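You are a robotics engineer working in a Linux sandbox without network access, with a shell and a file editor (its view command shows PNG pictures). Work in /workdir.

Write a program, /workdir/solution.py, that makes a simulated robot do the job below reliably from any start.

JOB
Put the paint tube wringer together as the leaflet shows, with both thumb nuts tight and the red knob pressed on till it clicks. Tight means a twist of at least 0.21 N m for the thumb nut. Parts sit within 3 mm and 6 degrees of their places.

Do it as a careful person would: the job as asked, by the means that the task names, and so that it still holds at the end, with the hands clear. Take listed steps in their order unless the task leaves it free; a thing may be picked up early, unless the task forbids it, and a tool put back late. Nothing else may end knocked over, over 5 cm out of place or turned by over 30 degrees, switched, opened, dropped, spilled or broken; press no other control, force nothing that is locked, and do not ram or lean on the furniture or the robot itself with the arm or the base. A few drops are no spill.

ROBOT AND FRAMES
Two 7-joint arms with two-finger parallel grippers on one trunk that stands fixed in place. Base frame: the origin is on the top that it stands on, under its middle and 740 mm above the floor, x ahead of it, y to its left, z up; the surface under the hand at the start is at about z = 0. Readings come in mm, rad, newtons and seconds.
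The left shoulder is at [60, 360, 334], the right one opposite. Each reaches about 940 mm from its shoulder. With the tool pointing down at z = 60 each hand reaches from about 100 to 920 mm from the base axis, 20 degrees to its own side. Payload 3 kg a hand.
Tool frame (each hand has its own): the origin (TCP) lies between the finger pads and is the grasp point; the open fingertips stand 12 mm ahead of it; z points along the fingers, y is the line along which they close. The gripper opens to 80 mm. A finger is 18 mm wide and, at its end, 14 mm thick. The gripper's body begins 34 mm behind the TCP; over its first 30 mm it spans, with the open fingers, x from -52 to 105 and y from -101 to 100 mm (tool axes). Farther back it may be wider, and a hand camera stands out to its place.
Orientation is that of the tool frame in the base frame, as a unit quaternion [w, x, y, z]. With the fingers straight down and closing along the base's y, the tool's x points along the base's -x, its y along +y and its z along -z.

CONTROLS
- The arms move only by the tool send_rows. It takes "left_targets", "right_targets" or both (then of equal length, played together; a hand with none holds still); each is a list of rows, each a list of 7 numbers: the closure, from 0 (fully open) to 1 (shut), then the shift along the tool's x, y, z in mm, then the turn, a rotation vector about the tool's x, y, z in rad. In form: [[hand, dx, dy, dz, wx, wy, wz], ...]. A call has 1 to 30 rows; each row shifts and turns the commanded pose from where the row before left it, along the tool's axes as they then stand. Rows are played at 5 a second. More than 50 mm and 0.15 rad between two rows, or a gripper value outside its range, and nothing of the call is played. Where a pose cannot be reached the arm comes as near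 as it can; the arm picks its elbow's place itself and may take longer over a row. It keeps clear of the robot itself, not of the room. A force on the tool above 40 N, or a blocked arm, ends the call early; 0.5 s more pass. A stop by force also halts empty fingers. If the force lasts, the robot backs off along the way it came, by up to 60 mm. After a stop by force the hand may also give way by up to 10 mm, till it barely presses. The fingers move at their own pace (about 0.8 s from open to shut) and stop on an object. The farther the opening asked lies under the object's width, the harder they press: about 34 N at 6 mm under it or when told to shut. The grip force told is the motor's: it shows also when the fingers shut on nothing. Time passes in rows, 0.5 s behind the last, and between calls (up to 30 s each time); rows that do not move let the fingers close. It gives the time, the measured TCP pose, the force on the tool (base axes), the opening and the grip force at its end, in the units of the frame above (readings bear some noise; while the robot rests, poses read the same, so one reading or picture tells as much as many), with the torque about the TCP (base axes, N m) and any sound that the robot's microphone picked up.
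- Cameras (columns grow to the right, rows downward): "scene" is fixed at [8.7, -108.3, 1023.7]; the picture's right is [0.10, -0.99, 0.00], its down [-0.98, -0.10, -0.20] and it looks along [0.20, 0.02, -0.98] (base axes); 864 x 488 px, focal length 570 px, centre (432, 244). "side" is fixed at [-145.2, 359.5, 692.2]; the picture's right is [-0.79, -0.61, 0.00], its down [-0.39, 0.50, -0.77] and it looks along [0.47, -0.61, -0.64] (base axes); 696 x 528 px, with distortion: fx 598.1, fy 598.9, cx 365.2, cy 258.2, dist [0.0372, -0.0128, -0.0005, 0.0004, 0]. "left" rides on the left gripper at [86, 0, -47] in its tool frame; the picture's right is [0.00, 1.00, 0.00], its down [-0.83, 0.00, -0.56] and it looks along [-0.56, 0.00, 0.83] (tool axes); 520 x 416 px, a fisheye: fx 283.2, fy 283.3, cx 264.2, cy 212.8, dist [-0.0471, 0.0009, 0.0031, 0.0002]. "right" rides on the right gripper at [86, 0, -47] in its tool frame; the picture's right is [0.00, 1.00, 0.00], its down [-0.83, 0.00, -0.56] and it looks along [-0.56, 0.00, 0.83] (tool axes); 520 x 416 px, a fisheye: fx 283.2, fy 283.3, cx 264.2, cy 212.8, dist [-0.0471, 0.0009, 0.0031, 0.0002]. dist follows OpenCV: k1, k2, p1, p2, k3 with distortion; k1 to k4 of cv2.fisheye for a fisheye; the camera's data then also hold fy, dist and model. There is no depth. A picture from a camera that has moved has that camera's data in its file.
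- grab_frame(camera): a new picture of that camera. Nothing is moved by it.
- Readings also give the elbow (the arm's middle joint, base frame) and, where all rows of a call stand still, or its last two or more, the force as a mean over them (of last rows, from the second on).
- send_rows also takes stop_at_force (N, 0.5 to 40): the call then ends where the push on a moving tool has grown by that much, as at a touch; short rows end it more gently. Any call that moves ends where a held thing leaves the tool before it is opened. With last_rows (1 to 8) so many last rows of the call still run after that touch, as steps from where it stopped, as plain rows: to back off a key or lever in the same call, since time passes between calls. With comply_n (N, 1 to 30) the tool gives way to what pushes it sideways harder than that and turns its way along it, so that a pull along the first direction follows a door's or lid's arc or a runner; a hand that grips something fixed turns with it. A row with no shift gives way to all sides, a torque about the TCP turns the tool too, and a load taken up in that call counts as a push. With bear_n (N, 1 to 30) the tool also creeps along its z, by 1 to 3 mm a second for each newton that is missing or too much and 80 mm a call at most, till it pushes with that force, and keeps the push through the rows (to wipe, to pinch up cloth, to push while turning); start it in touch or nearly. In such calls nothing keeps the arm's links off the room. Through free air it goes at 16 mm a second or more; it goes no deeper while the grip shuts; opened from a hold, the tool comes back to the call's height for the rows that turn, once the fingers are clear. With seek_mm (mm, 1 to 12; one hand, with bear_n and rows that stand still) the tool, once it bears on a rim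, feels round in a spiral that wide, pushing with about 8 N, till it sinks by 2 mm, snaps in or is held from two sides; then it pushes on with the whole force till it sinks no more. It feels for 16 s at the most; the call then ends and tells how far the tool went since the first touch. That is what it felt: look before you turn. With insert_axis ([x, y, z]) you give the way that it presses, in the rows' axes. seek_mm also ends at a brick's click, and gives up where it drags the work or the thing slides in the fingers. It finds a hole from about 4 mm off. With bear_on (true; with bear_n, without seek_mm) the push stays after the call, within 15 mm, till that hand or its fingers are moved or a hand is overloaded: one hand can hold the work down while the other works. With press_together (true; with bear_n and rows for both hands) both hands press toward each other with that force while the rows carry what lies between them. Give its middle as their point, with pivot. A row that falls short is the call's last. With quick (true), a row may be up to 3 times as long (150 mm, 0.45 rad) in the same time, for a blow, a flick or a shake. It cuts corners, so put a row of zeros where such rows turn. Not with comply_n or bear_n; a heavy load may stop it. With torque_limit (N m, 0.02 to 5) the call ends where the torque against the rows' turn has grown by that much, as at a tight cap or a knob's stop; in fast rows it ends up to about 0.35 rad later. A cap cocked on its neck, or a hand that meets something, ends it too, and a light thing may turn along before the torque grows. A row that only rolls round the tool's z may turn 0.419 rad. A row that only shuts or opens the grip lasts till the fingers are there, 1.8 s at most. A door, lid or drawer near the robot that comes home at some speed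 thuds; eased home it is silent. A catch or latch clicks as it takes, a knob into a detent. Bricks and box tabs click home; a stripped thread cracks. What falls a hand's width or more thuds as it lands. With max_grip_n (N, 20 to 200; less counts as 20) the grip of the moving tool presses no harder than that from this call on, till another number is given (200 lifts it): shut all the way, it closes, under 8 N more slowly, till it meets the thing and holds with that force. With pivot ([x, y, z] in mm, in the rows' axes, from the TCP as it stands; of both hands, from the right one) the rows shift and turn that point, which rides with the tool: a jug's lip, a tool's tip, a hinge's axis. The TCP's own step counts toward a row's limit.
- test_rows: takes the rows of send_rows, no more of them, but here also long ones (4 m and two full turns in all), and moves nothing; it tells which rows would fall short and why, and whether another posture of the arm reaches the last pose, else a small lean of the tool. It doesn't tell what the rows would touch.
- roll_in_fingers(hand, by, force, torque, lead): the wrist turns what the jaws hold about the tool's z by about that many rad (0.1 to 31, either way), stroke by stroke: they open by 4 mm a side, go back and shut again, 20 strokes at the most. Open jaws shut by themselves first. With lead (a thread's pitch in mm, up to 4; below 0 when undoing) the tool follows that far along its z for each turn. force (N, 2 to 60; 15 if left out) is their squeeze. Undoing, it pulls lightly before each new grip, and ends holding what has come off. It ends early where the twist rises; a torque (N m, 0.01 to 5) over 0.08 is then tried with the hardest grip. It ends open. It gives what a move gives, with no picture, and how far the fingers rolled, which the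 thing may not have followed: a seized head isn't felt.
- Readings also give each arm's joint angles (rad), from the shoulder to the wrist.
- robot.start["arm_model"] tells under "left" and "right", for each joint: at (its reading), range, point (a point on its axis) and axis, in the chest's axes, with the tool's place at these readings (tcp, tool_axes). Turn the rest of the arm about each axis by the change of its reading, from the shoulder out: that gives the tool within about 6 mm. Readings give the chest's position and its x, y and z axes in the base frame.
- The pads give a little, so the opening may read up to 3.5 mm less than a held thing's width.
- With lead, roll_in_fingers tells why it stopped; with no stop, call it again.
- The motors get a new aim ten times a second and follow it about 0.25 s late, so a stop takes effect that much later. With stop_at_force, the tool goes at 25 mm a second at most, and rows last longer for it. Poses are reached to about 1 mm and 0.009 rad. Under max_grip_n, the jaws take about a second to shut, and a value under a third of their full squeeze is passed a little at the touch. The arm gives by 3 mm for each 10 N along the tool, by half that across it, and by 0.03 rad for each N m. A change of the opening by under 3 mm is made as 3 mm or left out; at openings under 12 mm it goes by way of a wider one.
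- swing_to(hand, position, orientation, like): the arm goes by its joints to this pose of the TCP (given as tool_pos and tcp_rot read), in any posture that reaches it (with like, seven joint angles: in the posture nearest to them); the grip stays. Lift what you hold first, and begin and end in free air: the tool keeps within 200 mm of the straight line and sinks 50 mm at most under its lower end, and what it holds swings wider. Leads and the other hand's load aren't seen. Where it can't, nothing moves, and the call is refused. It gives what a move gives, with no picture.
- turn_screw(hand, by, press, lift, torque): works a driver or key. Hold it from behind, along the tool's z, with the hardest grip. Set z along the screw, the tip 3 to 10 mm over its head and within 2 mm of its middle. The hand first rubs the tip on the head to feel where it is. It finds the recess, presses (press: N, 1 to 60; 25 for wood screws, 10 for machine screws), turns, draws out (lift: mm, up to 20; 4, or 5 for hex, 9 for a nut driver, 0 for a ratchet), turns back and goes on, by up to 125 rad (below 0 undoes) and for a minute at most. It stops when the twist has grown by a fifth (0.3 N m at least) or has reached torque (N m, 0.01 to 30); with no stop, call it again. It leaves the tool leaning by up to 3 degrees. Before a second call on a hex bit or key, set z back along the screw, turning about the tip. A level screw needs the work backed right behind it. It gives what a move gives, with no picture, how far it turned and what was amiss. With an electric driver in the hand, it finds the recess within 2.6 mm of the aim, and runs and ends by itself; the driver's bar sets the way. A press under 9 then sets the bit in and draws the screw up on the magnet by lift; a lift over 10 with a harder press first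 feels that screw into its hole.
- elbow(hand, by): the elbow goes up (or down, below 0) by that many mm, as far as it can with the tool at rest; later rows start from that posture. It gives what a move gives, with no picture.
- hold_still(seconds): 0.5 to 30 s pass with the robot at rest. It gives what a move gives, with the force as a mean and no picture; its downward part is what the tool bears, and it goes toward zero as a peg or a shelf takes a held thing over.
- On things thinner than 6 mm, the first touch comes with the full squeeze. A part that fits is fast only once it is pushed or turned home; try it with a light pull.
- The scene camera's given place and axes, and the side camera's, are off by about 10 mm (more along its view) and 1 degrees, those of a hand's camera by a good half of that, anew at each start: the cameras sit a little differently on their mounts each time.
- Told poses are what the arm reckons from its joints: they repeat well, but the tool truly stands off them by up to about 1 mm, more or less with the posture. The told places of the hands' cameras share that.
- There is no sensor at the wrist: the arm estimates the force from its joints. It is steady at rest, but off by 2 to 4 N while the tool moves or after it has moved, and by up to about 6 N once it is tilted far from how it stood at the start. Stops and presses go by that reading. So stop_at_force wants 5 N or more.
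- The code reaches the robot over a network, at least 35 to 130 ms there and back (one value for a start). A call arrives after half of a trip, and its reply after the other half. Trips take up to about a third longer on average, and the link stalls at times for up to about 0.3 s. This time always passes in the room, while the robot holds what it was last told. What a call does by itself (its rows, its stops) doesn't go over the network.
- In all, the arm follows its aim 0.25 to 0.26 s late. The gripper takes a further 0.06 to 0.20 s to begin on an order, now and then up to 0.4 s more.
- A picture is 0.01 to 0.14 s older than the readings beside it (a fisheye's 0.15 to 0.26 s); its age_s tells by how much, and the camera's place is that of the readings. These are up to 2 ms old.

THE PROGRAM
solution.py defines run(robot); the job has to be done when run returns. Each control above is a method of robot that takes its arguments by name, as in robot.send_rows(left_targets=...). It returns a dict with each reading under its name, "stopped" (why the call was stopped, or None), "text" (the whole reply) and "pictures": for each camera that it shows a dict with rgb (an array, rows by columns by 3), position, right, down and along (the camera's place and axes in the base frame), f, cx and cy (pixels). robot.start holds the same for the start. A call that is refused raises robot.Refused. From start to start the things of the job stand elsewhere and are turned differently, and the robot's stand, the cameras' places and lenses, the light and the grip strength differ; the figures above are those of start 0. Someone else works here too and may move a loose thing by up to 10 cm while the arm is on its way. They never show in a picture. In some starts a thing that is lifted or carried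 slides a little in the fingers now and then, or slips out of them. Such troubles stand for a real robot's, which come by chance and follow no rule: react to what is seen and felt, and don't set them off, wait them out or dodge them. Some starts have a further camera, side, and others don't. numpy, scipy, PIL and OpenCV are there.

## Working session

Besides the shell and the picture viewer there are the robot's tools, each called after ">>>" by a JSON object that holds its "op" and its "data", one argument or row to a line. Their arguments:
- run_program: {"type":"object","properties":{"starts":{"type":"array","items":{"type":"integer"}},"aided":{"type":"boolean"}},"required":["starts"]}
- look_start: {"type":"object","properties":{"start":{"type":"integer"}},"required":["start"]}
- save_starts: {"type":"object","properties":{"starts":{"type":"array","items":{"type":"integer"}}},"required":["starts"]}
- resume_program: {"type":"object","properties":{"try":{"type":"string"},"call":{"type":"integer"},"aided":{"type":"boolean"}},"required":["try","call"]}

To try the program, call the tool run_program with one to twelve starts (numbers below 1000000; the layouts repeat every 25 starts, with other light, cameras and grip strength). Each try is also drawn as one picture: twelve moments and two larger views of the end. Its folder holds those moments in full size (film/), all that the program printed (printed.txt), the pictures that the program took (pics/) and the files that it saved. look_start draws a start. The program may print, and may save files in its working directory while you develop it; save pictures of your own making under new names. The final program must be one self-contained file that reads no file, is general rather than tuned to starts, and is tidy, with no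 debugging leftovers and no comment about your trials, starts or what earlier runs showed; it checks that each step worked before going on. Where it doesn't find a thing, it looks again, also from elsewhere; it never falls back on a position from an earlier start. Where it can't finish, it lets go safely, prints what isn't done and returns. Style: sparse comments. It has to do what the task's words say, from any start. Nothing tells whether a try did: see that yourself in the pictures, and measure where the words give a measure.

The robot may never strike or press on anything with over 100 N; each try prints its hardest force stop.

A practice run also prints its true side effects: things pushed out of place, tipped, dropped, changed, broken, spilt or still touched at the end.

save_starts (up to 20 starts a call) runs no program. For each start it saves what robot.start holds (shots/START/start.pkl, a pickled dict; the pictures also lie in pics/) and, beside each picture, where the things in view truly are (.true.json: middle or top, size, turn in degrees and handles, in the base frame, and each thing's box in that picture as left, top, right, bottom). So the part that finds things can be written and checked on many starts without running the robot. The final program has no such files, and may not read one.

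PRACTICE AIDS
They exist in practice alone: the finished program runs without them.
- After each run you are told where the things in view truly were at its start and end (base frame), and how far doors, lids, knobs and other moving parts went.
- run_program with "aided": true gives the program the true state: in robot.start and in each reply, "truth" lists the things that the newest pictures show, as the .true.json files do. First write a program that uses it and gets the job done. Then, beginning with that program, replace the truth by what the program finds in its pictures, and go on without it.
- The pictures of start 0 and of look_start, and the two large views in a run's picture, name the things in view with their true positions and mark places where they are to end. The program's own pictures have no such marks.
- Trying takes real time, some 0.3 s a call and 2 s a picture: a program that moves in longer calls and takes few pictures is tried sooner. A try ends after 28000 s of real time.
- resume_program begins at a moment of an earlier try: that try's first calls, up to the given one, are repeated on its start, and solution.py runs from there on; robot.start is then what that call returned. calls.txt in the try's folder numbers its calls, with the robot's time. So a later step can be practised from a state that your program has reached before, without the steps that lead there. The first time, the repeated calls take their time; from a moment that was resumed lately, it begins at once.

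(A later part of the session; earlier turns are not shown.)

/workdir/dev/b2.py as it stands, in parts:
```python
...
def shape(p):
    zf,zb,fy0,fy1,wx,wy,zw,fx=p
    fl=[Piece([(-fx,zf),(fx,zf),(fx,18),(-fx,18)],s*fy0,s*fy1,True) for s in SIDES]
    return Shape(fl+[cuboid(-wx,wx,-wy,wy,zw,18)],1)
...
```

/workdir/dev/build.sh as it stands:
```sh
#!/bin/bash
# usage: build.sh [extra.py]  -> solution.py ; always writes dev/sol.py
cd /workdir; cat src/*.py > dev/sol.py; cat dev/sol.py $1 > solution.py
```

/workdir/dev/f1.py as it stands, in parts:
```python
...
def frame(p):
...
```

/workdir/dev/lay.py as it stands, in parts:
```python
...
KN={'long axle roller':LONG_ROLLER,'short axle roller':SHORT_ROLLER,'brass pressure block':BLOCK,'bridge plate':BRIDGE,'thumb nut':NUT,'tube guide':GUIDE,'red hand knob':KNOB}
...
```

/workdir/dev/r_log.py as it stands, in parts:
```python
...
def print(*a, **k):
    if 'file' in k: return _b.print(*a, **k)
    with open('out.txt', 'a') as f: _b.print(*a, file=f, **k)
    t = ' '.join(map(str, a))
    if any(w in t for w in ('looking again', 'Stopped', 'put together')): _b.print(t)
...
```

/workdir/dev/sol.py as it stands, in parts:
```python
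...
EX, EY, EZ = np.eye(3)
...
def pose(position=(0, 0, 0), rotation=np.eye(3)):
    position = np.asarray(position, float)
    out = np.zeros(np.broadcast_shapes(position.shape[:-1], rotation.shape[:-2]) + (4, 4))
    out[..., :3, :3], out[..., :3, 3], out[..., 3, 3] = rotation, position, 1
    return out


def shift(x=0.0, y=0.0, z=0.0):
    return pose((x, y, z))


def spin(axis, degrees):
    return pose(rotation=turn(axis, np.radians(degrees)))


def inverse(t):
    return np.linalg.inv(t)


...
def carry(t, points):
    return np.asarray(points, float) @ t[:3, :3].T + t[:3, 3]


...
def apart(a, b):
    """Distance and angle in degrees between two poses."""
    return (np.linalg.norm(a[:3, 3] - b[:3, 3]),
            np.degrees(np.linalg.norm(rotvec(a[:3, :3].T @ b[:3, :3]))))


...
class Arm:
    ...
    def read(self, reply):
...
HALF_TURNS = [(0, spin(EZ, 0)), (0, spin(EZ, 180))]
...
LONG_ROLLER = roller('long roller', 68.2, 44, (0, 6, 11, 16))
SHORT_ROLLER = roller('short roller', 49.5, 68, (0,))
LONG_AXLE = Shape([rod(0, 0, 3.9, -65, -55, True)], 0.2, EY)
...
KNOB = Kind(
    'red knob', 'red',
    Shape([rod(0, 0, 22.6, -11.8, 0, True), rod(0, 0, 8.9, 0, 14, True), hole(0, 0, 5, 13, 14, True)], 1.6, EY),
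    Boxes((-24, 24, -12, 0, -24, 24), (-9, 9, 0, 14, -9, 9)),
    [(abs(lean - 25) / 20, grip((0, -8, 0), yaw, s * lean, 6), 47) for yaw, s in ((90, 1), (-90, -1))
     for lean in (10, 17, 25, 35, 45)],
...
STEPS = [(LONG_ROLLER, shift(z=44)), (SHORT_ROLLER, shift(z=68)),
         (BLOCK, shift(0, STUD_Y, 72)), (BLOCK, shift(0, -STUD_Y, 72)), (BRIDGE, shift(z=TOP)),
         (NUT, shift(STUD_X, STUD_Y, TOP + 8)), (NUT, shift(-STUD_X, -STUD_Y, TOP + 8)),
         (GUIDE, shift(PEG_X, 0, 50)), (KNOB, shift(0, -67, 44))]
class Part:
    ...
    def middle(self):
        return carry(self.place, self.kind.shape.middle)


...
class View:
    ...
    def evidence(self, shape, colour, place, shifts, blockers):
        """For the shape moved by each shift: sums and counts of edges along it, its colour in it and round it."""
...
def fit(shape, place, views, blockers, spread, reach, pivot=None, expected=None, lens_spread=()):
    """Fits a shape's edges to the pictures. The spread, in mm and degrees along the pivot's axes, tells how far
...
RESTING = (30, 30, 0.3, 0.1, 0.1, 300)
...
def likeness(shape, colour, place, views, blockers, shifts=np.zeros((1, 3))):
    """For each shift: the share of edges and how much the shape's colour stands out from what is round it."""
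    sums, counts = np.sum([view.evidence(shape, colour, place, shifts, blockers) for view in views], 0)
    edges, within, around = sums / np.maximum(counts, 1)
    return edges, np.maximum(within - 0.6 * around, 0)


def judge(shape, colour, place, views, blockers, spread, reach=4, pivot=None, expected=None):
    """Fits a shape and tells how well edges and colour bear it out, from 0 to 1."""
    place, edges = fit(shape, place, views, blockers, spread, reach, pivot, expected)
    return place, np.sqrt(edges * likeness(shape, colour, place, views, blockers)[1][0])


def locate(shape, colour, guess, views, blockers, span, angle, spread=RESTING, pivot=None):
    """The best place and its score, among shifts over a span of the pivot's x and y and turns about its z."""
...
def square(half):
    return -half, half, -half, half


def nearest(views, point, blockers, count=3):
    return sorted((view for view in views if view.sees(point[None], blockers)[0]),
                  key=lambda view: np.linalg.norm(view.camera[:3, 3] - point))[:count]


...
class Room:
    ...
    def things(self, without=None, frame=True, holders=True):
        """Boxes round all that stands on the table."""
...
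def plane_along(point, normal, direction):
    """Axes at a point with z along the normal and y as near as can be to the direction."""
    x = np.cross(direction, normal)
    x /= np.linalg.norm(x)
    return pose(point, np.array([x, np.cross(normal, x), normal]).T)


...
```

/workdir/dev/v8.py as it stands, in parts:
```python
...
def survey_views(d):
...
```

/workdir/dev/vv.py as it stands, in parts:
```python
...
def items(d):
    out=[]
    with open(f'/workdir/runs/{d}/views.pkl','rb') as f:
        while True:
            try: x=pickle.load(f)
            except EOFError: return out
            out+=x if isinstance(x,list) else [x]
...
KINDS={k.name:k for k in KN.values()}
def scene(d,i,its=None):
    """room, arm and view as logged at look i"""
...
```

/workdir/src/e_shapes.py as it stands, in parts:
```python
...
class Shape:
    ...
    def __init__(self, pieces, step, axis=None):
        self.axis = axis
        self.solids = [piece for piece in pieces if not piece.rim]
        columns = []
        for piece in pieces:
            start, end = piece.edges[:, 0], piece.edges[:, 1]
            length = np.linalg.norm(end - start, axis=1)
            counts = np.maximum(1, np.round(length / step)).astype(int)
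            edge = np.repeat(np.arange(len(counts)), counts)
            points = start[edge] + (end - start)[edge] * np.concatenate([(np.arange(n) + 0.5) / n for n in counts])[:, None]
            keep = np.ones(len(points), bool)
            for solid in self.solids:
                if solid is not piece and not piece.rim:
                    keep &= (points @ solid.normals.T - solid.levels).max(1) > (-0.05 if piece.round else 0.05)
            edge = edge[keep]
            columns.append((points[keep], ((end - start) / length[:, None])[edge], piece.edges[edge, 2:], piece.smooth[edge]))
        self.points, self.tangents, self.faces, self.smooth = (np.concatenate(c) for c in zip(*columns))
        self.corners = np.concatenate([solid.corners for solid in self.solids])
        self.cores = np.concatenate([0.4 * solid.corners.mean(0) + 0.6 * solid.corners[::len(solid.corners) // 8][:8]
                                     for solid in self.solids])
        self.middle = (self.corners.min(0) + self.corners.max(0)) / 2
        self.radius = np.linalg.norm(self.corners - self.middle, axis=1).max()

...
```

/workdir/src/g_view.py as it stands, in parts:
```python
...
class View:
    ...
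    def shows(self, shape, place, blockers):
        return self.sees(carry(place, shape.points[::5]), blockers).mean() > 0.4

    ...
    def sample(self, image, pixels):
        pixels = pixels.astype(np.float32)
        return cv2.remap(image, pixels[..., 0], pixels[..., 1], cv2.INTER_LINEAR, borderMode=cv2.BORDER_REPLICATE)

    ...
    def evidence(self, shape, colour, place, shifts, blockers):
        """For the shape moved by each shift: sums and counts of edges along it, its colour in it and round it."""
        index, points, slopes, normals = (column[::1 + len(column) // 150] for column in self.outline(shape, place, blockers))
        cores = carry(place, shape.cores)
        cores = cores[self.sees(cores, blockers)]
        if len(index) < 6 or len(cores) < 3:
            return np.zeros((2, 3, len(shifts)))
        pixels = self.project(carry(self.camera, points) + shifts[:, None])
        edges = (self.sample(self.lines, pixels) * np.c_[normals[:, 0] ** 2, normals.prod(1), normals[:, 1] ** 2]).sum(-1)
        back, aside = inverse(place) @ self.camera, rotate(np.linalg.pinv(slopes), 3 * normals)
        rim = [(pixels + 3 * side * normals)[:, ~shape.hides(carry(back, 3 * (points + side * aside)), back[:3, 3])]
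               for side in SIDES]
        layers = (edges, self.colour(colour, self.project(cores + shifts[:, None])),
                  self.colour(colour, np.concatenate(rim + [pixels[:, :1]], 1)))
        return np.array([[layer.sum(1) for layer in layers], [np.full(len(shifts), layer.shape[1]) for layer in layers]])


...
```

View /workdir/out/a.png

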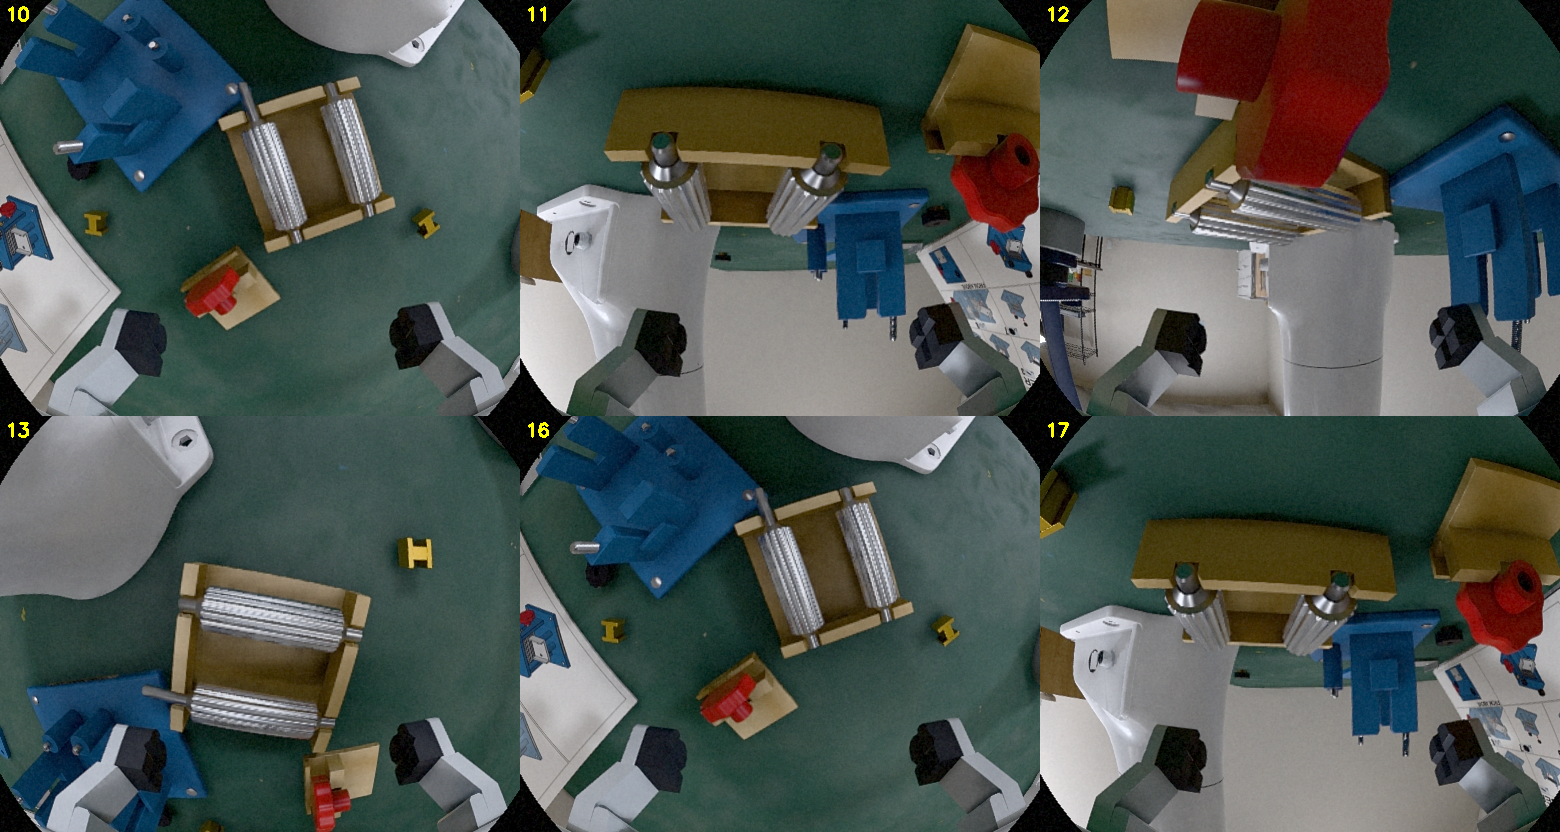

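```bash
cd /workdir/dev; cat v8.py | head -20; ls ../runs | tr '\n' ' '; cat > c4.py <<'E'
from v8 import *
import glob
for d in sys.argv[1:]:
    room,room0,views=survey_views(d); A=views[0].arm
    for v in views: v.arm=A
    out=[]
    for kind in (LONG_ROLLER,SHORT_ROLLER):
        T=[p for p in room0.parts if p.kind is kind][0].place; bl=room.things(); sh=SHORT_ROLLER.shape
        near=nearest(views,T[:3,3],bl)
        pl,e=fit(sh,T,near,bl,RESTING,4); sums,counts=np.sum([v.evidence(sh,'grey',pl,np.zeros((1,3)),bl) for v in near],0); ev=(sums/counts)[:,0]
        ax=[likeness(LONG_AXLE,'grey',pl@t,nearest(views,carry(pl@t,LONG_AXLE.middle),bl) or near,bl) for _,t in HALF_TURNS]
        out.append(f'e {e:.2f} in {ev[1]:.2f} out {ev[2]:.2f} ax '+' '.join(f'{a[0][0]:.2f}*{a[1][0]:.2f}' for a in ax))
    print(d.ljust(12),' | '.join(out))
E
python c4.py $(ls ../runs | grep -E '^03')
```

```text
from vv import *
import sys,time
def survey_views(d):
    its=items(d); s=int(d.split('start')[1])%25
    txt=open(f'/workdir/runs/{d}/printed.txt').read()
    import re
    m=re.search(r'right camera fitted.*?\[(.*?)\] \[(.*?)\] (\S+)',txt)
    lens=nudge(np.array(m.group(1).split(),float)); frame=shift(*np.array(m.group(2).split(),float))@spin(EZ,float(m.group(3)))
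    n=txt[:m.start()].count('#'); views=[]
    for i in range(n):
        room,B,v=scene(d,i,its); B.lens=lens; views.append(v)
    room.frame=frame; room0=layout(s); room.leaflet=room0.leaflet; room.parts=[]; room.cradle=room.chock=None
    return room,room0,views
if __name__=='__main__':
  ims=[]
  for d in sys.argv[1:]:
    room,room0,views=survey_views(d)
    out=[]
    for p in sorted(room0.parts,key=lambda p:SEARCH_ORDER.index(p.kind)):
        k=p.kind; bl=room.things()
003_start0 004_start5 005_start5 006_start5 007_start5 008_start21 008_start7 009_start2 010_start2 011_start2 012_start2 013_start2 014_start2 015_start2 016_start2 017_start2 018_start20 019_start20 020_start20 021_start20 022_start20 023_start20 024_start20 025_start20 026_start20 027_start0 027_start1 027_start10 027_start11 027_start12 027_start13 027_start3 027_start4 027_start6 027_start7 027_start8 027_start9 028_start0 028_start12 029_start1 029_start11 029_start12 030_start10 030_start11 030_start7 030_start9 031_start10 031_start11 031_start13 031_start16 031_start18 031_start21 031_start6 031_start9 Traceback (most recent call last):
  File "/workdir/dev/c4.py", line 4, in <module>
    room,room0,views=survey_views(d); A=views[0].arm
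                     ~~~~~~~~~~~~^^^
  File "/workdir/dev/v8.py", line 8, in survey_views
    lens=nudge(np.array(m.group(1).split(),float)); frame=shift(*np.array(m.group(2).split(),float))@spin(EZ,float(m.group(3)))
                        ^^^^^^^
AttributeError: 'NoneType' object has no attribute 'group'
```

```bash
cd /workdir/dev; python - <<'E'
s=open('v8.py').read()
s=s.replace("txt=open(f'/workdir/runs/{d}/printed.txt').read()","import os; f=f'/workdir/runs/{d}/out.txt'; txt=open(f if os.path.exists(f) else f.replace('out.txt','printed.txt')).read()")
s=s.replace("room.leaflet=room0.leaflet;","room.leaflet=its[n][4]['leaflet'] if len(its)>n else room0.leaflet;")
open('v8.py','w').write(s)
E
python c4.py $(ls ../runs | grep -E '^031|^030_start7|^027_start(0|1|12|3|4|8)$')
```

```text
027_start0   e 0.64 in 0.86 out 0.13 ax 0.54*0.84 0.18*0.00 | e 0.67 in 0.66 out 0.11 ax 0.22*0.03 0.18*0.11
027_start1   e 0.73 in 0.75 out 0.12 ax 0.50*0.64 0.19*0.00 | e 0.78 in 0.68 out 0.06 ax 0.19*0.02 0.14*0.00
027_start12  e 0.60 in 0.82 out 0.25 ax 0.50*0.65 0.26*0.00 | e 0.64 in 0.83 out 0.22 ax 0.25*0.00 0.12*0.11
027_start3   e 0.65 in 0.88 out 0.07 ax 0.56*0.89 0.16*0.00 | e 0.66 in 0.73 out 0.05 ax 0.24*0.00 0.15*0.00
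027_start4   e 0.59 in 0.90 out 0.11 ax 0.59*0.88 0.15*0.00 | e 0.61 in 0.72 out 0.18 ax 0.21*0.00 0.19*0.15
027_start8   e 0.57 in 0.87 out 0.14 ax 0.50*0.56 0.17*0.13 | e 0.57 in 0.84 out 0.04 ax 0.25*0.00 0.19*0.13
030_start7   e 0.64 in 0.82 out 0.12 ax 0.58*0.76 0.16*0.00 | e 0.69 in 0.65 out 0.09 ax 0.21*0.00 0.25*0.26
031_start10  e 0.74 in 0.78 out 0.19 ax 0.39*0.70 0.08*0.00 | e 0.70 in 0.78 out 0.13 ax 0.10*0.00 0.08*0.00
031_start11  e 0.67 in 0.84 out 0.12 ax 0.46*0.81 0.17*0.02 | e 0.71 in 0.76 out 0.05 ax 0.32*0.00 0.17*0.08
031_start13  e 0.73 in 0.88 out 0.17 ax 0.41*0.53 0.15*0.00 | e 0.70 in 0.83 out 0.26 ax 0.15*0.10 0.22*0.00
031_start16  e 0.69 in 0.90 out 0.12 ax 0.58*0.90 0.13*0.00 | e 0.73 in 0.79 out 0.03 ax 0.21*0.00 0.13*0.00
031_start18  e 0.74 in 0.77 out 0.21 ax 0.40*0.78 0.11*0.00 | e 0.76 in 0.67 out 0.03 ax 0.18*0.00 0.12*0.00
031_start21  e 0.68 in 0.69 out 0.17 ax 0.52*0.71 0.19*0.04 | e 0.72 in 0.51 out 0.29 ax 0.19*0.20 0.26*0.00
031_start6   e 0.66 in 0.85 out 0.15 ax 0.50*0.74 0.15*0.00 | e 0.68 in 0.80 out 0.23 ax 0.22*0.00 0.17*0.00
031_start9   e 0.69 in 0.87 out 0.08 ax 0.53*0.80 0.15*0.08 | e 0.75 in 0.74 out 0.03 ax 0.23*0.00 0.21*0.00
```

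```bash
cd /workdir/dev; cat > e3.py <<'E'
from vv import *
import sys,os
# true in-hand motion between the 'down' view and later held views
for d in sys.argv[1:]:
    its=items(d); base=None
    for i,(pic,r,truth,side,st) in enumerate(its):
        if st['held'] is None or truth is None: continue
        name=st['parts'][st['held']][0]; kind=KINDS[name]
        w,x,y,z=r[side+'_tcp_rot']; tool=pose(r[side+'_tool_pos'],Rotation.from_quat([x,y,z,w]).as_matrix())
        est=tool@st['in_hand']; m=carry(est,kind.shape.middle)
        c=[t for t in truth if KN.get(t['name']) is kind]
        if not c: continue
        t=min(c,key=lambda t:np.linalg.norm(m-t['centre'])); e=np.array(t['centre'])-m
        tilt=np.degrees(np.arccos(np.clip(est[2,1 if kind in (LONG_ROLLER,SHORT_ROLLER,KNOB) else 2],-1,1)))
        dt=min(abs(t['tilt']-tilt),abs(180-t['tilt']-tilt))
        if np.linalg.norm(e)>2.6 or dt>3: print(d,i,name,'world',e.round(1),'tool',(e@tool[:3,:3]).round(1),'tilt',t['tilt'],round(tilt))
E
python e3.py $(ls ../runs | grep -E '^0(1[0-9]|2[0-9]|3)') 2>&1 | tail -50
```

```text
Traceback (most recent call last):
  File "/workdir/dev/e3.py", line 5, in <module>
    its=items(d); base=None
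  File "/workdir/dev/vv.py", line 5, in items
    with open(f'/workdir/runs/{d}/views.pkl','rb') as f:
         ~~~~^^^^^^^^^^^^^^^^^^^^^^^^^^^^^^^^^^^^^
FileNotFoundError: [Errno 2] No such file or directory: '/workdir/runs/012_start2/views.pkl'
```

```bash
cd /workdir/dev; python e3.py $(ls ../runs/*/views.pkl | cut -d/ -f3 | grep -E '^0(1[3-9]|2[0-9]|3)') 2>&1 | tail -50
```

```text
016_start2 4 short roller world [-0.6 -2.8  1. ] tool [ 2.8  0.7 -1. ] tilt 90 90
016_start2 5 short roller world [-0.6 -2.3  1.2] tool [ 2.3  0.6 -1.2] tilt 91 90
017_start2 10 bridge plate world [ 1.   0.7 -5.5] tool [-0.7  0.9  5.5] tilt 2 0
017_start2 11 bridge plate world [ 1.1 -0.9 -1.4] tool [-1.3  0.9  1.2] tilt 6 0
019_start20 104 brass block world [ 2.4 -0.9 -0.8] tool [2.  0.9 1.5] tilt 2 0
025_start20 11 red knob world [ 1.1  0.3 -3. ] tool [-1.   1.1  2.8] tilt 90 90
028_start0 59 thumb nut world [-1.3  2.3  0.1] tool [ 2.6  0.8 -0.1] tilt 1 0
028_start0 82 red knob world [ 0.1  0.4 -2.9] tool [-0.9  0.1  2.8] tilt 90 90
028_start12 14 long roller world [ 0.5 -3.1 -0.7] tool [-3.   0.5  1.2] tilt 89 90
028_start12 19 short roller world [ 1.2  0.2 -1. ] tool [-0.  -1.2  1. ] tilt 95 90
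028_start12 20 short roller world [ 1.3 -0.5 -1.7] tool [ 0.7 -1.3  1.6] tilt 94 90
028_start12 36 brass block world [-0.7  0.3  0.4] tool [0.6 0.6 0.1] tilt 99 8
028_start12 45 brass block world [ 0.6 -0.1  5.7] tool [ 4.5  0.4 -3.4] tilt 168 12
028_start12 55 brass block world [ 3.  -0.5  1.4] tool [ 3.2  0.6 -0.6] tilt 179 0
029_start1 55 tube guide world [ 0.3  0.2 -3.1] tool [-0.2 -0.2  3.1] tilt 5 0
029_start11 12 tube guide world [  1.   -2.  -10.6] tool [ 2.3 -2.3 10.3] tilt 30 0
029_start11 13 tube guide world [-2.7  5.5 -3.6] tool [-3.4 -2.6  5.7] tilt 11 4
029_start12 81 tube guide world [ 0.9  0.5 -2.8] tool [ 0.5 -0.5  2.9] tilt 5 0
030_start11 17 long roller world [ 1.9 -1.5  9.2] tool [-1.6 -1.9 -9.2] tilt 101 90
030_start7 74 tube guide world [ 0.7 -4.1 -0.4] tool [3.3 2.4 0.9] tilt 1 0
030_start9 29 short roller world [ 1.1 -1.2  5.4] tool [-0.8 -1.1 -5.4] tilt 104 90
030_start9 50 thumb nut world [-0.2 -2.  -1.2] tool [ 2.1 -0.1  0.9] tilt 5 0
031_start10 46 thumb nut world [ 2.1  0.8 -1.3] tool [1.4 1.4 1.7] tilt 5 0
031_start11 12 tube guide world [ -2.4   0.9 -11.7] tool [ 5.2  0.9 10.8] tilt 29 0
031_start11 17 long roller world [-0.6 -1.9 -2.4] tool [-1.5 -0.6  2.6] tilt 89 90
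031_start11 22 short roller world [-0.9 -0.1  4.1] tool [-1.3  0.9 -3.9] tilt 77 90
031_start11 60 red knob world [ 0.3  0.3 -3.2] tool [-1.1  0.3  3. ] tilt 90 90
031_start11 61 red knob world [-0.1 -0.2 -2.9] tool [-1.4 -0.1  2.5] tilt 90 90
031_start13 34 brass block world [ 0.2  0.7 -1.3] tool [ 0.5 -0.5  1.3] tilt 4 0
031_start13 74 red knob world [ 0.8 -2.1 -2.9] tool [-1.8  0.8  3.1] tilt 90 90
031_start13 78 red knob world [-1.1  1.6 -6.5] tool [-1.3 -1.1  6.6] tilt 82 90
031_start13 79 red knob world [-0.3  1.1 -6.4] tool [-1.6 -0.4  6.3] tilt 82 90
031_start16 12 long roller world [ 0.3  0.6 -2.8] tool [-0.2  0.1  2.8] tilt 90 90
031_start16 13 long roller world [ 0.6  1.1 -2.5] tool [-0.7 -0.1  2.7] tilt 90 91
031_start16 14 long roller world [-4.5 -6.6  0.2] tool [ 6.8  4.2 -0.7] tilt 119 90
031_start18 18 short roller world [-0.4  2.2  7. ] tool [-0.5  0.4 -7.3] tilt 103 90
031_start18 55 tube guide world [-1.2  2.3 -2.5] tool [-1.2 -1.4  3.1] tilt 9 0
031_start18 64 red knob world [ 1.3 -0.9 -2.8] tool [-2.1  0.8  2.3] tilt 90 90
031_start18 65 red knob world [ 1.4 -0.5 -2.5] tool [-1.6  0.9  2.3] tilt 91 90
031_start6 13 long roller world [ 0.9 -0.1 -2.9] tool [ 0.5 -0.4  2.9] tilt 91 90
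031_start9 25 short roller world [ 1.7 -0.1 -3.1] tool [ 0.  -1.7  3.1] tilt 81 90
```

```bash
cd /workdir; python - <<'E'
def sub(p,a,b):
    s=open(p).read(); assert s.count(a)==1,(p,a,s.count(a)); open(p,'w').write(s.replace(a,b))
sub('src/e_shapes.py','''        self.cores = np.concatenate([0.4 * solid.corners.mean(0) + 0.6 * solid.corners[::len(solid.corners) // 8][:8]
                                     for solid in self.solids])
''','''        faces = [np.sort(np.ptp(solid.corners, axis=0))[1:].prod() for solid in self.solids]
        self.cores = np.concatenate([0.4 * solid.corners.mean(0) + 0.6 * solid.corners[::len(solid.corners) // 8][:8]
                                     for solid, face in zip(self.solids, faces) if face > 0.25 * max(faces)])
''')
sub('src/g_view.py','''        edges = (self.sample(self.lines, pixels) * np.c_[normals[:, 0] ** 2, normals.prod(1), normals[:, 1] ** 2]).sum(-1)
''','''        edges = (self.sample(self.lines, pixels) * np.c_[normals[:, 0] ** 2, normals.prod(1), normals[:, 1] ** 2]).sum(-1)
        if colour is None:
            return np.array([[edges.sum(1), *np.outer([1, 0], np.ones(len(shifts)))], np.outer([len(index), 1, 1], np.ones(len(shifts)))])
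''')
E
dev/build.sh; cd dev; cat > e4.py <<'E'
from vv import *
import sys,os,glob,time
def data():
    f='/workdir/dev/held.pkl'; out=[]
    for d in [x.split('/')[-2] for x in sorted(glob.glob('/workdir/runs/0[23]*/views.pkl')) if x.split('/')[-2]>='028']:
        its=items(d)
        for i,(pic,r,truth,side,st) in enumerate(its):
            if st['held'] is None or truth is None or its[i-1][4]['held'] is not None: continue
            room,A,v=scene(d,i,its); kind=A.held.kind; est=v.tool@A.in_hand; m=carry(est,kind.shape.middle)
            c=[t for t in truth if KN.get(t['name']) is kind]
            if not c: continue
            t=min(c,key=lambda t:np.linalg.norm(m-t['centre'])); e=np.array(t['centre'])-m
            tilt=np.degrees(np.arccos(np.clip(est[2,1 if kind in (LONG_ROLLER,SHORT_ROLLER,KNOB) else 2],-1,1)))
            if np.linalg.norm(e)>3.4 or min(abs(t['tilt']-tilt),abs(180-t['tilt']-tilt))>3: continue
            if v.shows(kind.shape,est,room.things()): yield d,i,kind,v,est,room.things()
if __name__=='__main__':
  rng=np.random.default_rng(0); res={}
  for d,i,kind,v,est,bl in data():
    pv=plane_along(carry(v.tool,(0,0,5)),v.tool[:3,1],-EZ)
    true,e0=fit(kind.shape,est,[v],bl,(.7,1,1,.6,.6,1),3,pv)
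    wrong=pv@shift(rng.uniform(-1,1),-rng.uniform(3,9))@spin(EZ,rng.uniform(-10,10))@inverse(pv)@true
    row=[e0]
    for col in (kind.colour,None):
      for prior in (est,wrong):
        p,s=judge(kind.shape,col,prior,[v],bl,(.7,1,1,.6,.6,1),3,pv)
        q,b=locate(kind.shape,col,prior,[v],bl,(-2,2,-2,12),14,(.7,4,1.2,.8,.8,5),pv)
        r=q if b>s+(.08 if col else .05) else p
        err=np.abs(carry(r,kind.shape.corners)-carry(true,kind.shape.corners)).max()
        row+=[s,b,err]
    res.setdefault(kind.name,[]).append((d,i,row))
  pickle.dump(res,open('e4.pkl','wb'))
  for k,r in res.items():
    a=np.array([x[2] for x in r]); print(k,len(a),'edge',np.percentile(a[:,0],[0,10,50]).round(2))
    for j,n in enumerate(('col still','col slid','edge still','edge slid')):
        s,b,e=a[:,1+3*j:4+3*j].T; print('   ',n.ljust(11),'s',np.percentile(s,[0,50,100]).round(2),'b',np.percentile(b,[0,50]).round(2),'err',np.percentile(e,[50,80,100]).round(1),'bad',(e>3).sum())
E
time python e4.py
```

```text
long roller 17 edge [0.71 0.72 0.76]
    col still   s [0.   0.63 0.83] b [0.33 0.66] err [ 0.   6.4 15. ] bad 4
    col slid    s [0.21 0.45 0.59] b [0.33 0.67] err [ 1.   6.9 20.1] bad 7
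    edge still  s [0.84 0.87 0.9 ] b [0.84 0.88] err [0.  0.  1.8] bad 0
    edge slid   s [0.57 0.7  0.85] b [0.83 0.87] err [ 0.6  1.1 13.9] bad 2
short roller 16 edge [0.7  0.71 0.77]
    col still   s [0.   0.7  0.87] b [0.36 0.7 ] err [ 0.   5.5 17. ] bad 4
    col slid    s [0.29 0.55 0.86] b [0.38 0.69] err [ 4.9 12.6 19.1] bad 8
    edge still  s [0.83 0.88 0.91] b [0.83 0.89] err [0. 0. 0.] bad 0
    edge slid   s [0.63 0.72 0.9 ] b [0.85 0.88] err [0.6 1.6 3.9] bad 1
brass block 37 edge [0.56 0.84 0.9 ]
    col still   s [0.63 0.9  0.99] b [0.66 0.91] err [0. 0. 1.] bad 0
    col slid    s [0.15 0.5  0.64] b [0.65 0.91] err [0.8 1.2 3.8] bad 1
    edge still  s [0.75 0.95 1.  ] b [0.81 0.96] err [0.  0.  2.8] bad 0
    edge slid   s [0.47 0.71 0.82] b [0.85 0.96] err [0.7 1.2 6.3] bad 1
bridge plate 13 edge [0.85 0.86 0.93]
    col still   s [0.69 0.89 0.97] b [0.69 0.89] err [0. 0. 0.] bad 0
    col slid    s [0.17 0.54 0.83] b [0.7  0.89] err [0.2 0.5 3.3] bad 1
    edge still  s [0.92 0.96 0.98] b [0.93 0.96] err [0. 0. 0.] bad 0
    edge slid   s [0.27 0.62 0.88] b [0.92 0.96] err [0.2 0.4 0.6] bad 0
thumb nut 33 edge [0.49 0.61 0.74]
    col still   s [0.33 0.7  0.82] b [0.4 0.7] err [0.  0.  4.2] bad 1
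    col slid    s [0.11 0.37 0.6 ] b [0.51 0.71] err [ 0.7  1.  12.5] bad 2
    edge still  s [0.7  0.86 0.92] b [0.7  0.86] err [0.  0.  1.5] bad 0
    edge slid   s [0.45 0.56 0.82] b [0.71 0.86] err [0.7 1.  4.9] bad 1
tube guide 10 edge [0.72 0.77 0.83]
    col still   s [0.61 0.73 0.85] b [0.58 0.76] err [0. 0. 0.] bad 0
    col slid    s [0.33 0.45 0.66] b [0.6  0.76] err [0.6 0.9 1.4] bad 0
    edge still  s [0.85 0.91 0.94] b [0.85 0.92] err [0.  0.  0.5] bad 0
    edge slid   s [0.49 0.65 0.8 ] b [0.88 0.91] err [0.6 0.7 1.4] bad 0
red knob 10 edge [0.53 0.55 0.61]
    col still   s [0.72 0.76 0.96] b [0.72 0.76] err [0. 0. 0.] bad 0
    col slid    s [0.49 0.59 0.72] b [0.73 0.77] err [1.  1.4 3.9] bad 1
    edge still  s [0.73 0.78 0.97] b [0.73 0.78] err [0. 0. 0.] bad 0
    edge slid   s [0.53 0.63 0.77] b [0.74 0.79] err [1.  1.4 3.9] bad 1
real	1m38.437s
user	1m38.224s
sys	0m0.264s
```

```bash
cd /workdir/dev; cat > e5.py <<'E'
from vv import *
import sys,os,glob,time,re
def data():
    for d in [x.split('/')[-2] for x in sorted(glob.glob('/workdir/runs/0[23]*/views.pkl')) if x.split('/')[-2]>='029']:
        its=items(d); txt=open(f'/workdir/runs/{d}/out.txt').read()
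        for m in re.finditer(r'#(\d+) ([a-z ]+) (right|left) (direct|shift) [^\n]*\n  above: [^\n]*\n#(\d+) +down',txt):
            kind=KINDS[m[2]]
            for tag,i in (('hover',int(m[1])),('down',int(m[5]))):
                room,A,v=scene(d,int(m[5]),its); ps=[p for p in room.parts if p.kind is kind and not p.mounted]
                part=min(ps,key=lambda p:np.linalg.norm(p.middle-v.tool[:3,3])); v=scene(d,i,its)[2]
                if any(k is kind and np.linalg.norm(carry(p,kind.shape.middle)[:2]-part.middle[:2])<4 for k,p in room.truth):
                    yield tag,d,i,kind,v,part.place,room.things(part,holders=False)
rng=np.random.default_rng(0); res={}
for tag,d,i,kind,v,est,bl in data():
    row=[]; mid=shift(*carry(est,kind.shape.middle))
    wrong=mid@shift(*rng.uniform(-7,7,2))@spin(EZ,rng.uniform(-8,8))@inverse(mid)@est
    a=rng.uniform(0,6.3); away=shift(*(kind.shape.radius*.5+25)*np.array([np.cos(a),np.sin(a)]))@est
    for col in (kind.colour,None):
        if tag=='hover':
            q,s=locate(kind.shape,col,wrong,[v],bl,square(10),12); _,f=locate(kind.shape,col,away,[v],bl,square(10),12)
        else:
            q,s=judge(kind.shape,col,est,[v],bl,(2,2,2,.3,.3,2),6); _,f=judge(kind.shape,col,away,[v],bl,(2,2,1.5,.3,.3,2),6)
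        row+=[s,f,np.linalg.norm(carry(q,kind.shape.middle)-mid[:3,3])]
    res.setdefault((tag,kind.name),[]).append(row)
for k,r in sorted(res.items()):
    a=np.array(r); print(k,len(a))
    for j,n in enumerate(('col','edge')):
        s,b,e=a[:,3*j:3*j+3].T; print('   ',n.ljust(5),'true',np.percentile(s,[0,10,50]).round(2),'false',np.percentile(b,[50,90,100]).round(2),'err',np.percentile(e,[50,100]).round(1),'bad',(e>3).sum())
E
time python e5.py
```

```text
('down', 'brass block') 35
    col   true [0.62 0.84 0.92] false [0.   0.18 0.5 ] err [1.1 1.8] bad 0
    edge  true [0.74 0.93 0.97] false [0.44 0.61 0.73] err [1.1 1.8] bad 0
('down', 'bridge plate') 14
    col   true [0.69 0.74 0.95] false [0.04 0.13 0.23] err [0.9 1.6] bad 0
    edge  true [0.95 0.96 0.97] false [0.39 0.55 0.59] err [0.9 1.6] bad 0
('down', 'long roller') 14
    col   true [0.29 0.54 0.77] false [0.   0.15 0.19] err [1.3 2.9] bad 0
    edge  true [0.82 0.83 0.88] false [0.42 0.6  0.61] err [1.3 2.9] bad 0
('down', 'red knob') 11
    col   true [0.68 0.68 0.73] false [0.   0.08 0.2 ] err [2.2 3.5] bad 1
    edge  true [0.72 0.74 0.77] false [0.39 0.55 0.56] err [2.2 3.5] bad 1
('down', 'short roller') 14
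    col   true [0.46 0.56 0.79] false [0.   0.18 0.2 ] err [1.2 2.2] bad 0
    edge  true [0.83 0.84 0.88] false [0.51 0.64 0.72] err [1.2 2.2] bad 0
('down', 'thumb nut') 31
    col   true [0.38 0.59 0.69] false [0.   0.25 0.31] err [0.9 3.3] bad 2
    edge  true [0.62 0.75 0.81] false [0.39 0.56 0.65] err [0.9 3.3] bad 2
('down', 'tube guide') 17
    col   true [0.68 0.77 0.88] false [0.13 0.27 0.35] err [0.9 2.1] bad 0
    edge  true [0.9  0.91 0.94] false [0.39 0.56 0.57] err [0.9 2.1] bad 0
('hover', 'brass block') 35
    col   true [0.75 0.82 0.91] false [0.09 0.17 0.26] err [0.  0.9] bad 0
    edge  true [0.91 0.93 0.97] false [0.51 0.57 0.65] err [0.  0.9] bad 0
('hover', 'bridge plate') 14
    col   true [0.93 0.94 0.97] false [0.08 0.22 0.35] err [0.2 0.5] bad 0
    edge  true [0.94 0.95 0.97] false [0.45 0.52 0.58] err [0.2 0.5] bad 0
('hover', 'long roller') 14
    col   true [0.8  0.8  0.85] false [0.05 0.36 0.4 ] err [0.1 1.2] bad 0
    edge  true [0.8  0.81 0.85] false [0.45 0.57 0.6 ] err [0.1 1.2] bad 0
('hover', 'red knob') 11
    col   true [0.63 0.64 0.67] false [0.19 0.25 0.27] err [0.1 0.7] bad 0
    edge  true [0.71 0.71 0.75] false [0.5  0.62 0.63] err [0.1 0.3] bad 0
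('hover', 'short roller') 14
    col   true [0.77 0.8  0.83] false [0.03 0.3  0.36] err [0.1 0.2] bad 0
    edge  true [0.81 0.82 0.84] false [0.44 0.61 0.65] err [0.1 0.2] bad 0
('hover', 'thumb nut') 31
    col   true [0.63 0.67 0.8 ] false [0.06 0.23 0.29] err [0.  0.5] bad 0
    edge  true [0.67 0.7  0.81] false [0.39 0.46 0.57] err [0.  0.5] bad 0
('hover', 'tube guide') 17
    col   true [0.85 0.86 0.89] false [0.2  0.29 0.32] err [0.1 0.3] bad 0
    edge  true [0.88 0.89 0.9 ] false [0.42 0.56 0.58] err [0.1 0.3] bad 0
real	1m36.947s
user	1m36.283s
sys	0m0.724s
```

```bash
cd /workdir/dev; cat > e6.py <<'E'
from vv import *
import sys,os,glob,time,re
res={}
for d in [x.split('/')[-2] for x in sorted(glob.glob('/workdir/runs/0[23]*/views.pkl')) if x.split('/')[-2]>='029']:
    its=items(d); txt=open(f'/workdir/runs/{d}/out.txt').read()
    for m in re.finditer(r'\n#(\d+) +seated',txt):
        i=int(m[1]); step=int(re.findall(r'\[step (\d)',txt[:m.start()])[-1]); kind,seat=STEPS[step]
        room,A,v=scene(d,i,its); seated=room.frame@seat
        part=min([p for p in room.parts if p.kind is kind and not p.mounted],key=lambda p:np.linalg.norm(p.place[:3,3]-seated[:3,3]))
        if not any(k is kind and np.linalg.norm(carry(p,kind.shape.middle)-carry(seated,kind.shape.middle))<3.5 for k,p in room.truth): continue
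        bl=room.things(part); way=room.frame[:3,1] if kind is KNOB else -EZ
        pv=plane_along(carry(seated,kind.shape.middle),room.frame[:3,0],-way); row=[]
        if not v.shows(kind.shape,seated,bl): continue
        for col in (kind.colour,None):
            q,s=locate(kind.shape,col,seated,[v],bl,(-1,1,-2,22),10,(1,6,.7,1,2,4),pv); row+=[s,*apart(q,seated)]
        res.setdefault(kind.name,[]).append(row)
for k,r in sorted(res.items()):
    a=np.array(r); print(k,len(a))
    for j,n in enumerate(('col','edge')):
        s,b,e=a[:,3*j:3*j+3].T; print('   ',n.ljust(5),'true',np.percentile(s,[0,10,50]).round(2),'dist',np.percentile(b,[50,90,100]).round(1),'angle',np.percentile(e,[50,90,100]).round(1),'bad',((b>2.8)|(e>5)).sum())
E
time python e6.py
```

```text
brass block 23
    col   true [0.79 0.82 0.91] dist [0.9 1.6 2.3] angle [1.7 3.5 5.1] bad 1
    edge  true [0.88 0.93 0.96] dist [0.8 1.6 2.3] angle [1.8 3.2 5.1] bad 1
bridge plate 11
    col   true [0.79 0.79 0.84] dist [1.  1.5 2. ] angle [0.3 0.6 0.7] bad 0
    edge  true [0.9  0.92 0.96] dist [1.  1.4 2. ] angle [0.3 0.6 0.7] bad 0
long roller 12
    col   true [0.74 0.74 0.82] dist [1.4 2.4 3.4] angle [ 1.4  9.8 10.8] bad 3
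    edge  true [0.75 0.77 0.84] dist [1.4 2.  2.1] angle [1.1 1.4 4.4] bad 0
red knob 8
    col   true [0.72 0.73 0.8 ] dist [1.5 2.7 4.4] angle [ 1.4  7.9 14. ] bad 2
    edge  true [0.81 0.82 0.85] dist [1.5 2.9 4.4] angle [ 1.4  7.9 14. ] bad 2
short roller 12
    col   true [0.75 0.79 0.85] dist [1.5 2.2 2.7] angle [1.6 2.4 2.5] bad 0
    edge  true [0.79 0.81 0.87] dist [1.5 4.  4.2] angle [1.7 2.6 2.6] bad 3
thumb nut 20
    col   true [0.68 0.69 0.83] dist [0.7 1.1 1.6] angle [0.5 1.4 1.5] bad 0
    edge  true [0.74 0.79 0.86] dist [0.7 1.1 1.6] angle [0.5 1.4 1.5] bad 0
tube guide 4
    col   true [0.74 0.75 0.83] dist [1.3 1.7 1.9] angle [1.1 1.3 1.4] bad 0
    edge  true [0.9  0.91 0.95] dist [1.3 1.7 1.9] angle [1.1 1.3 1.4] bad 0
real	0m22.829s
user	0m22.673s
sys	0m0.288s
```

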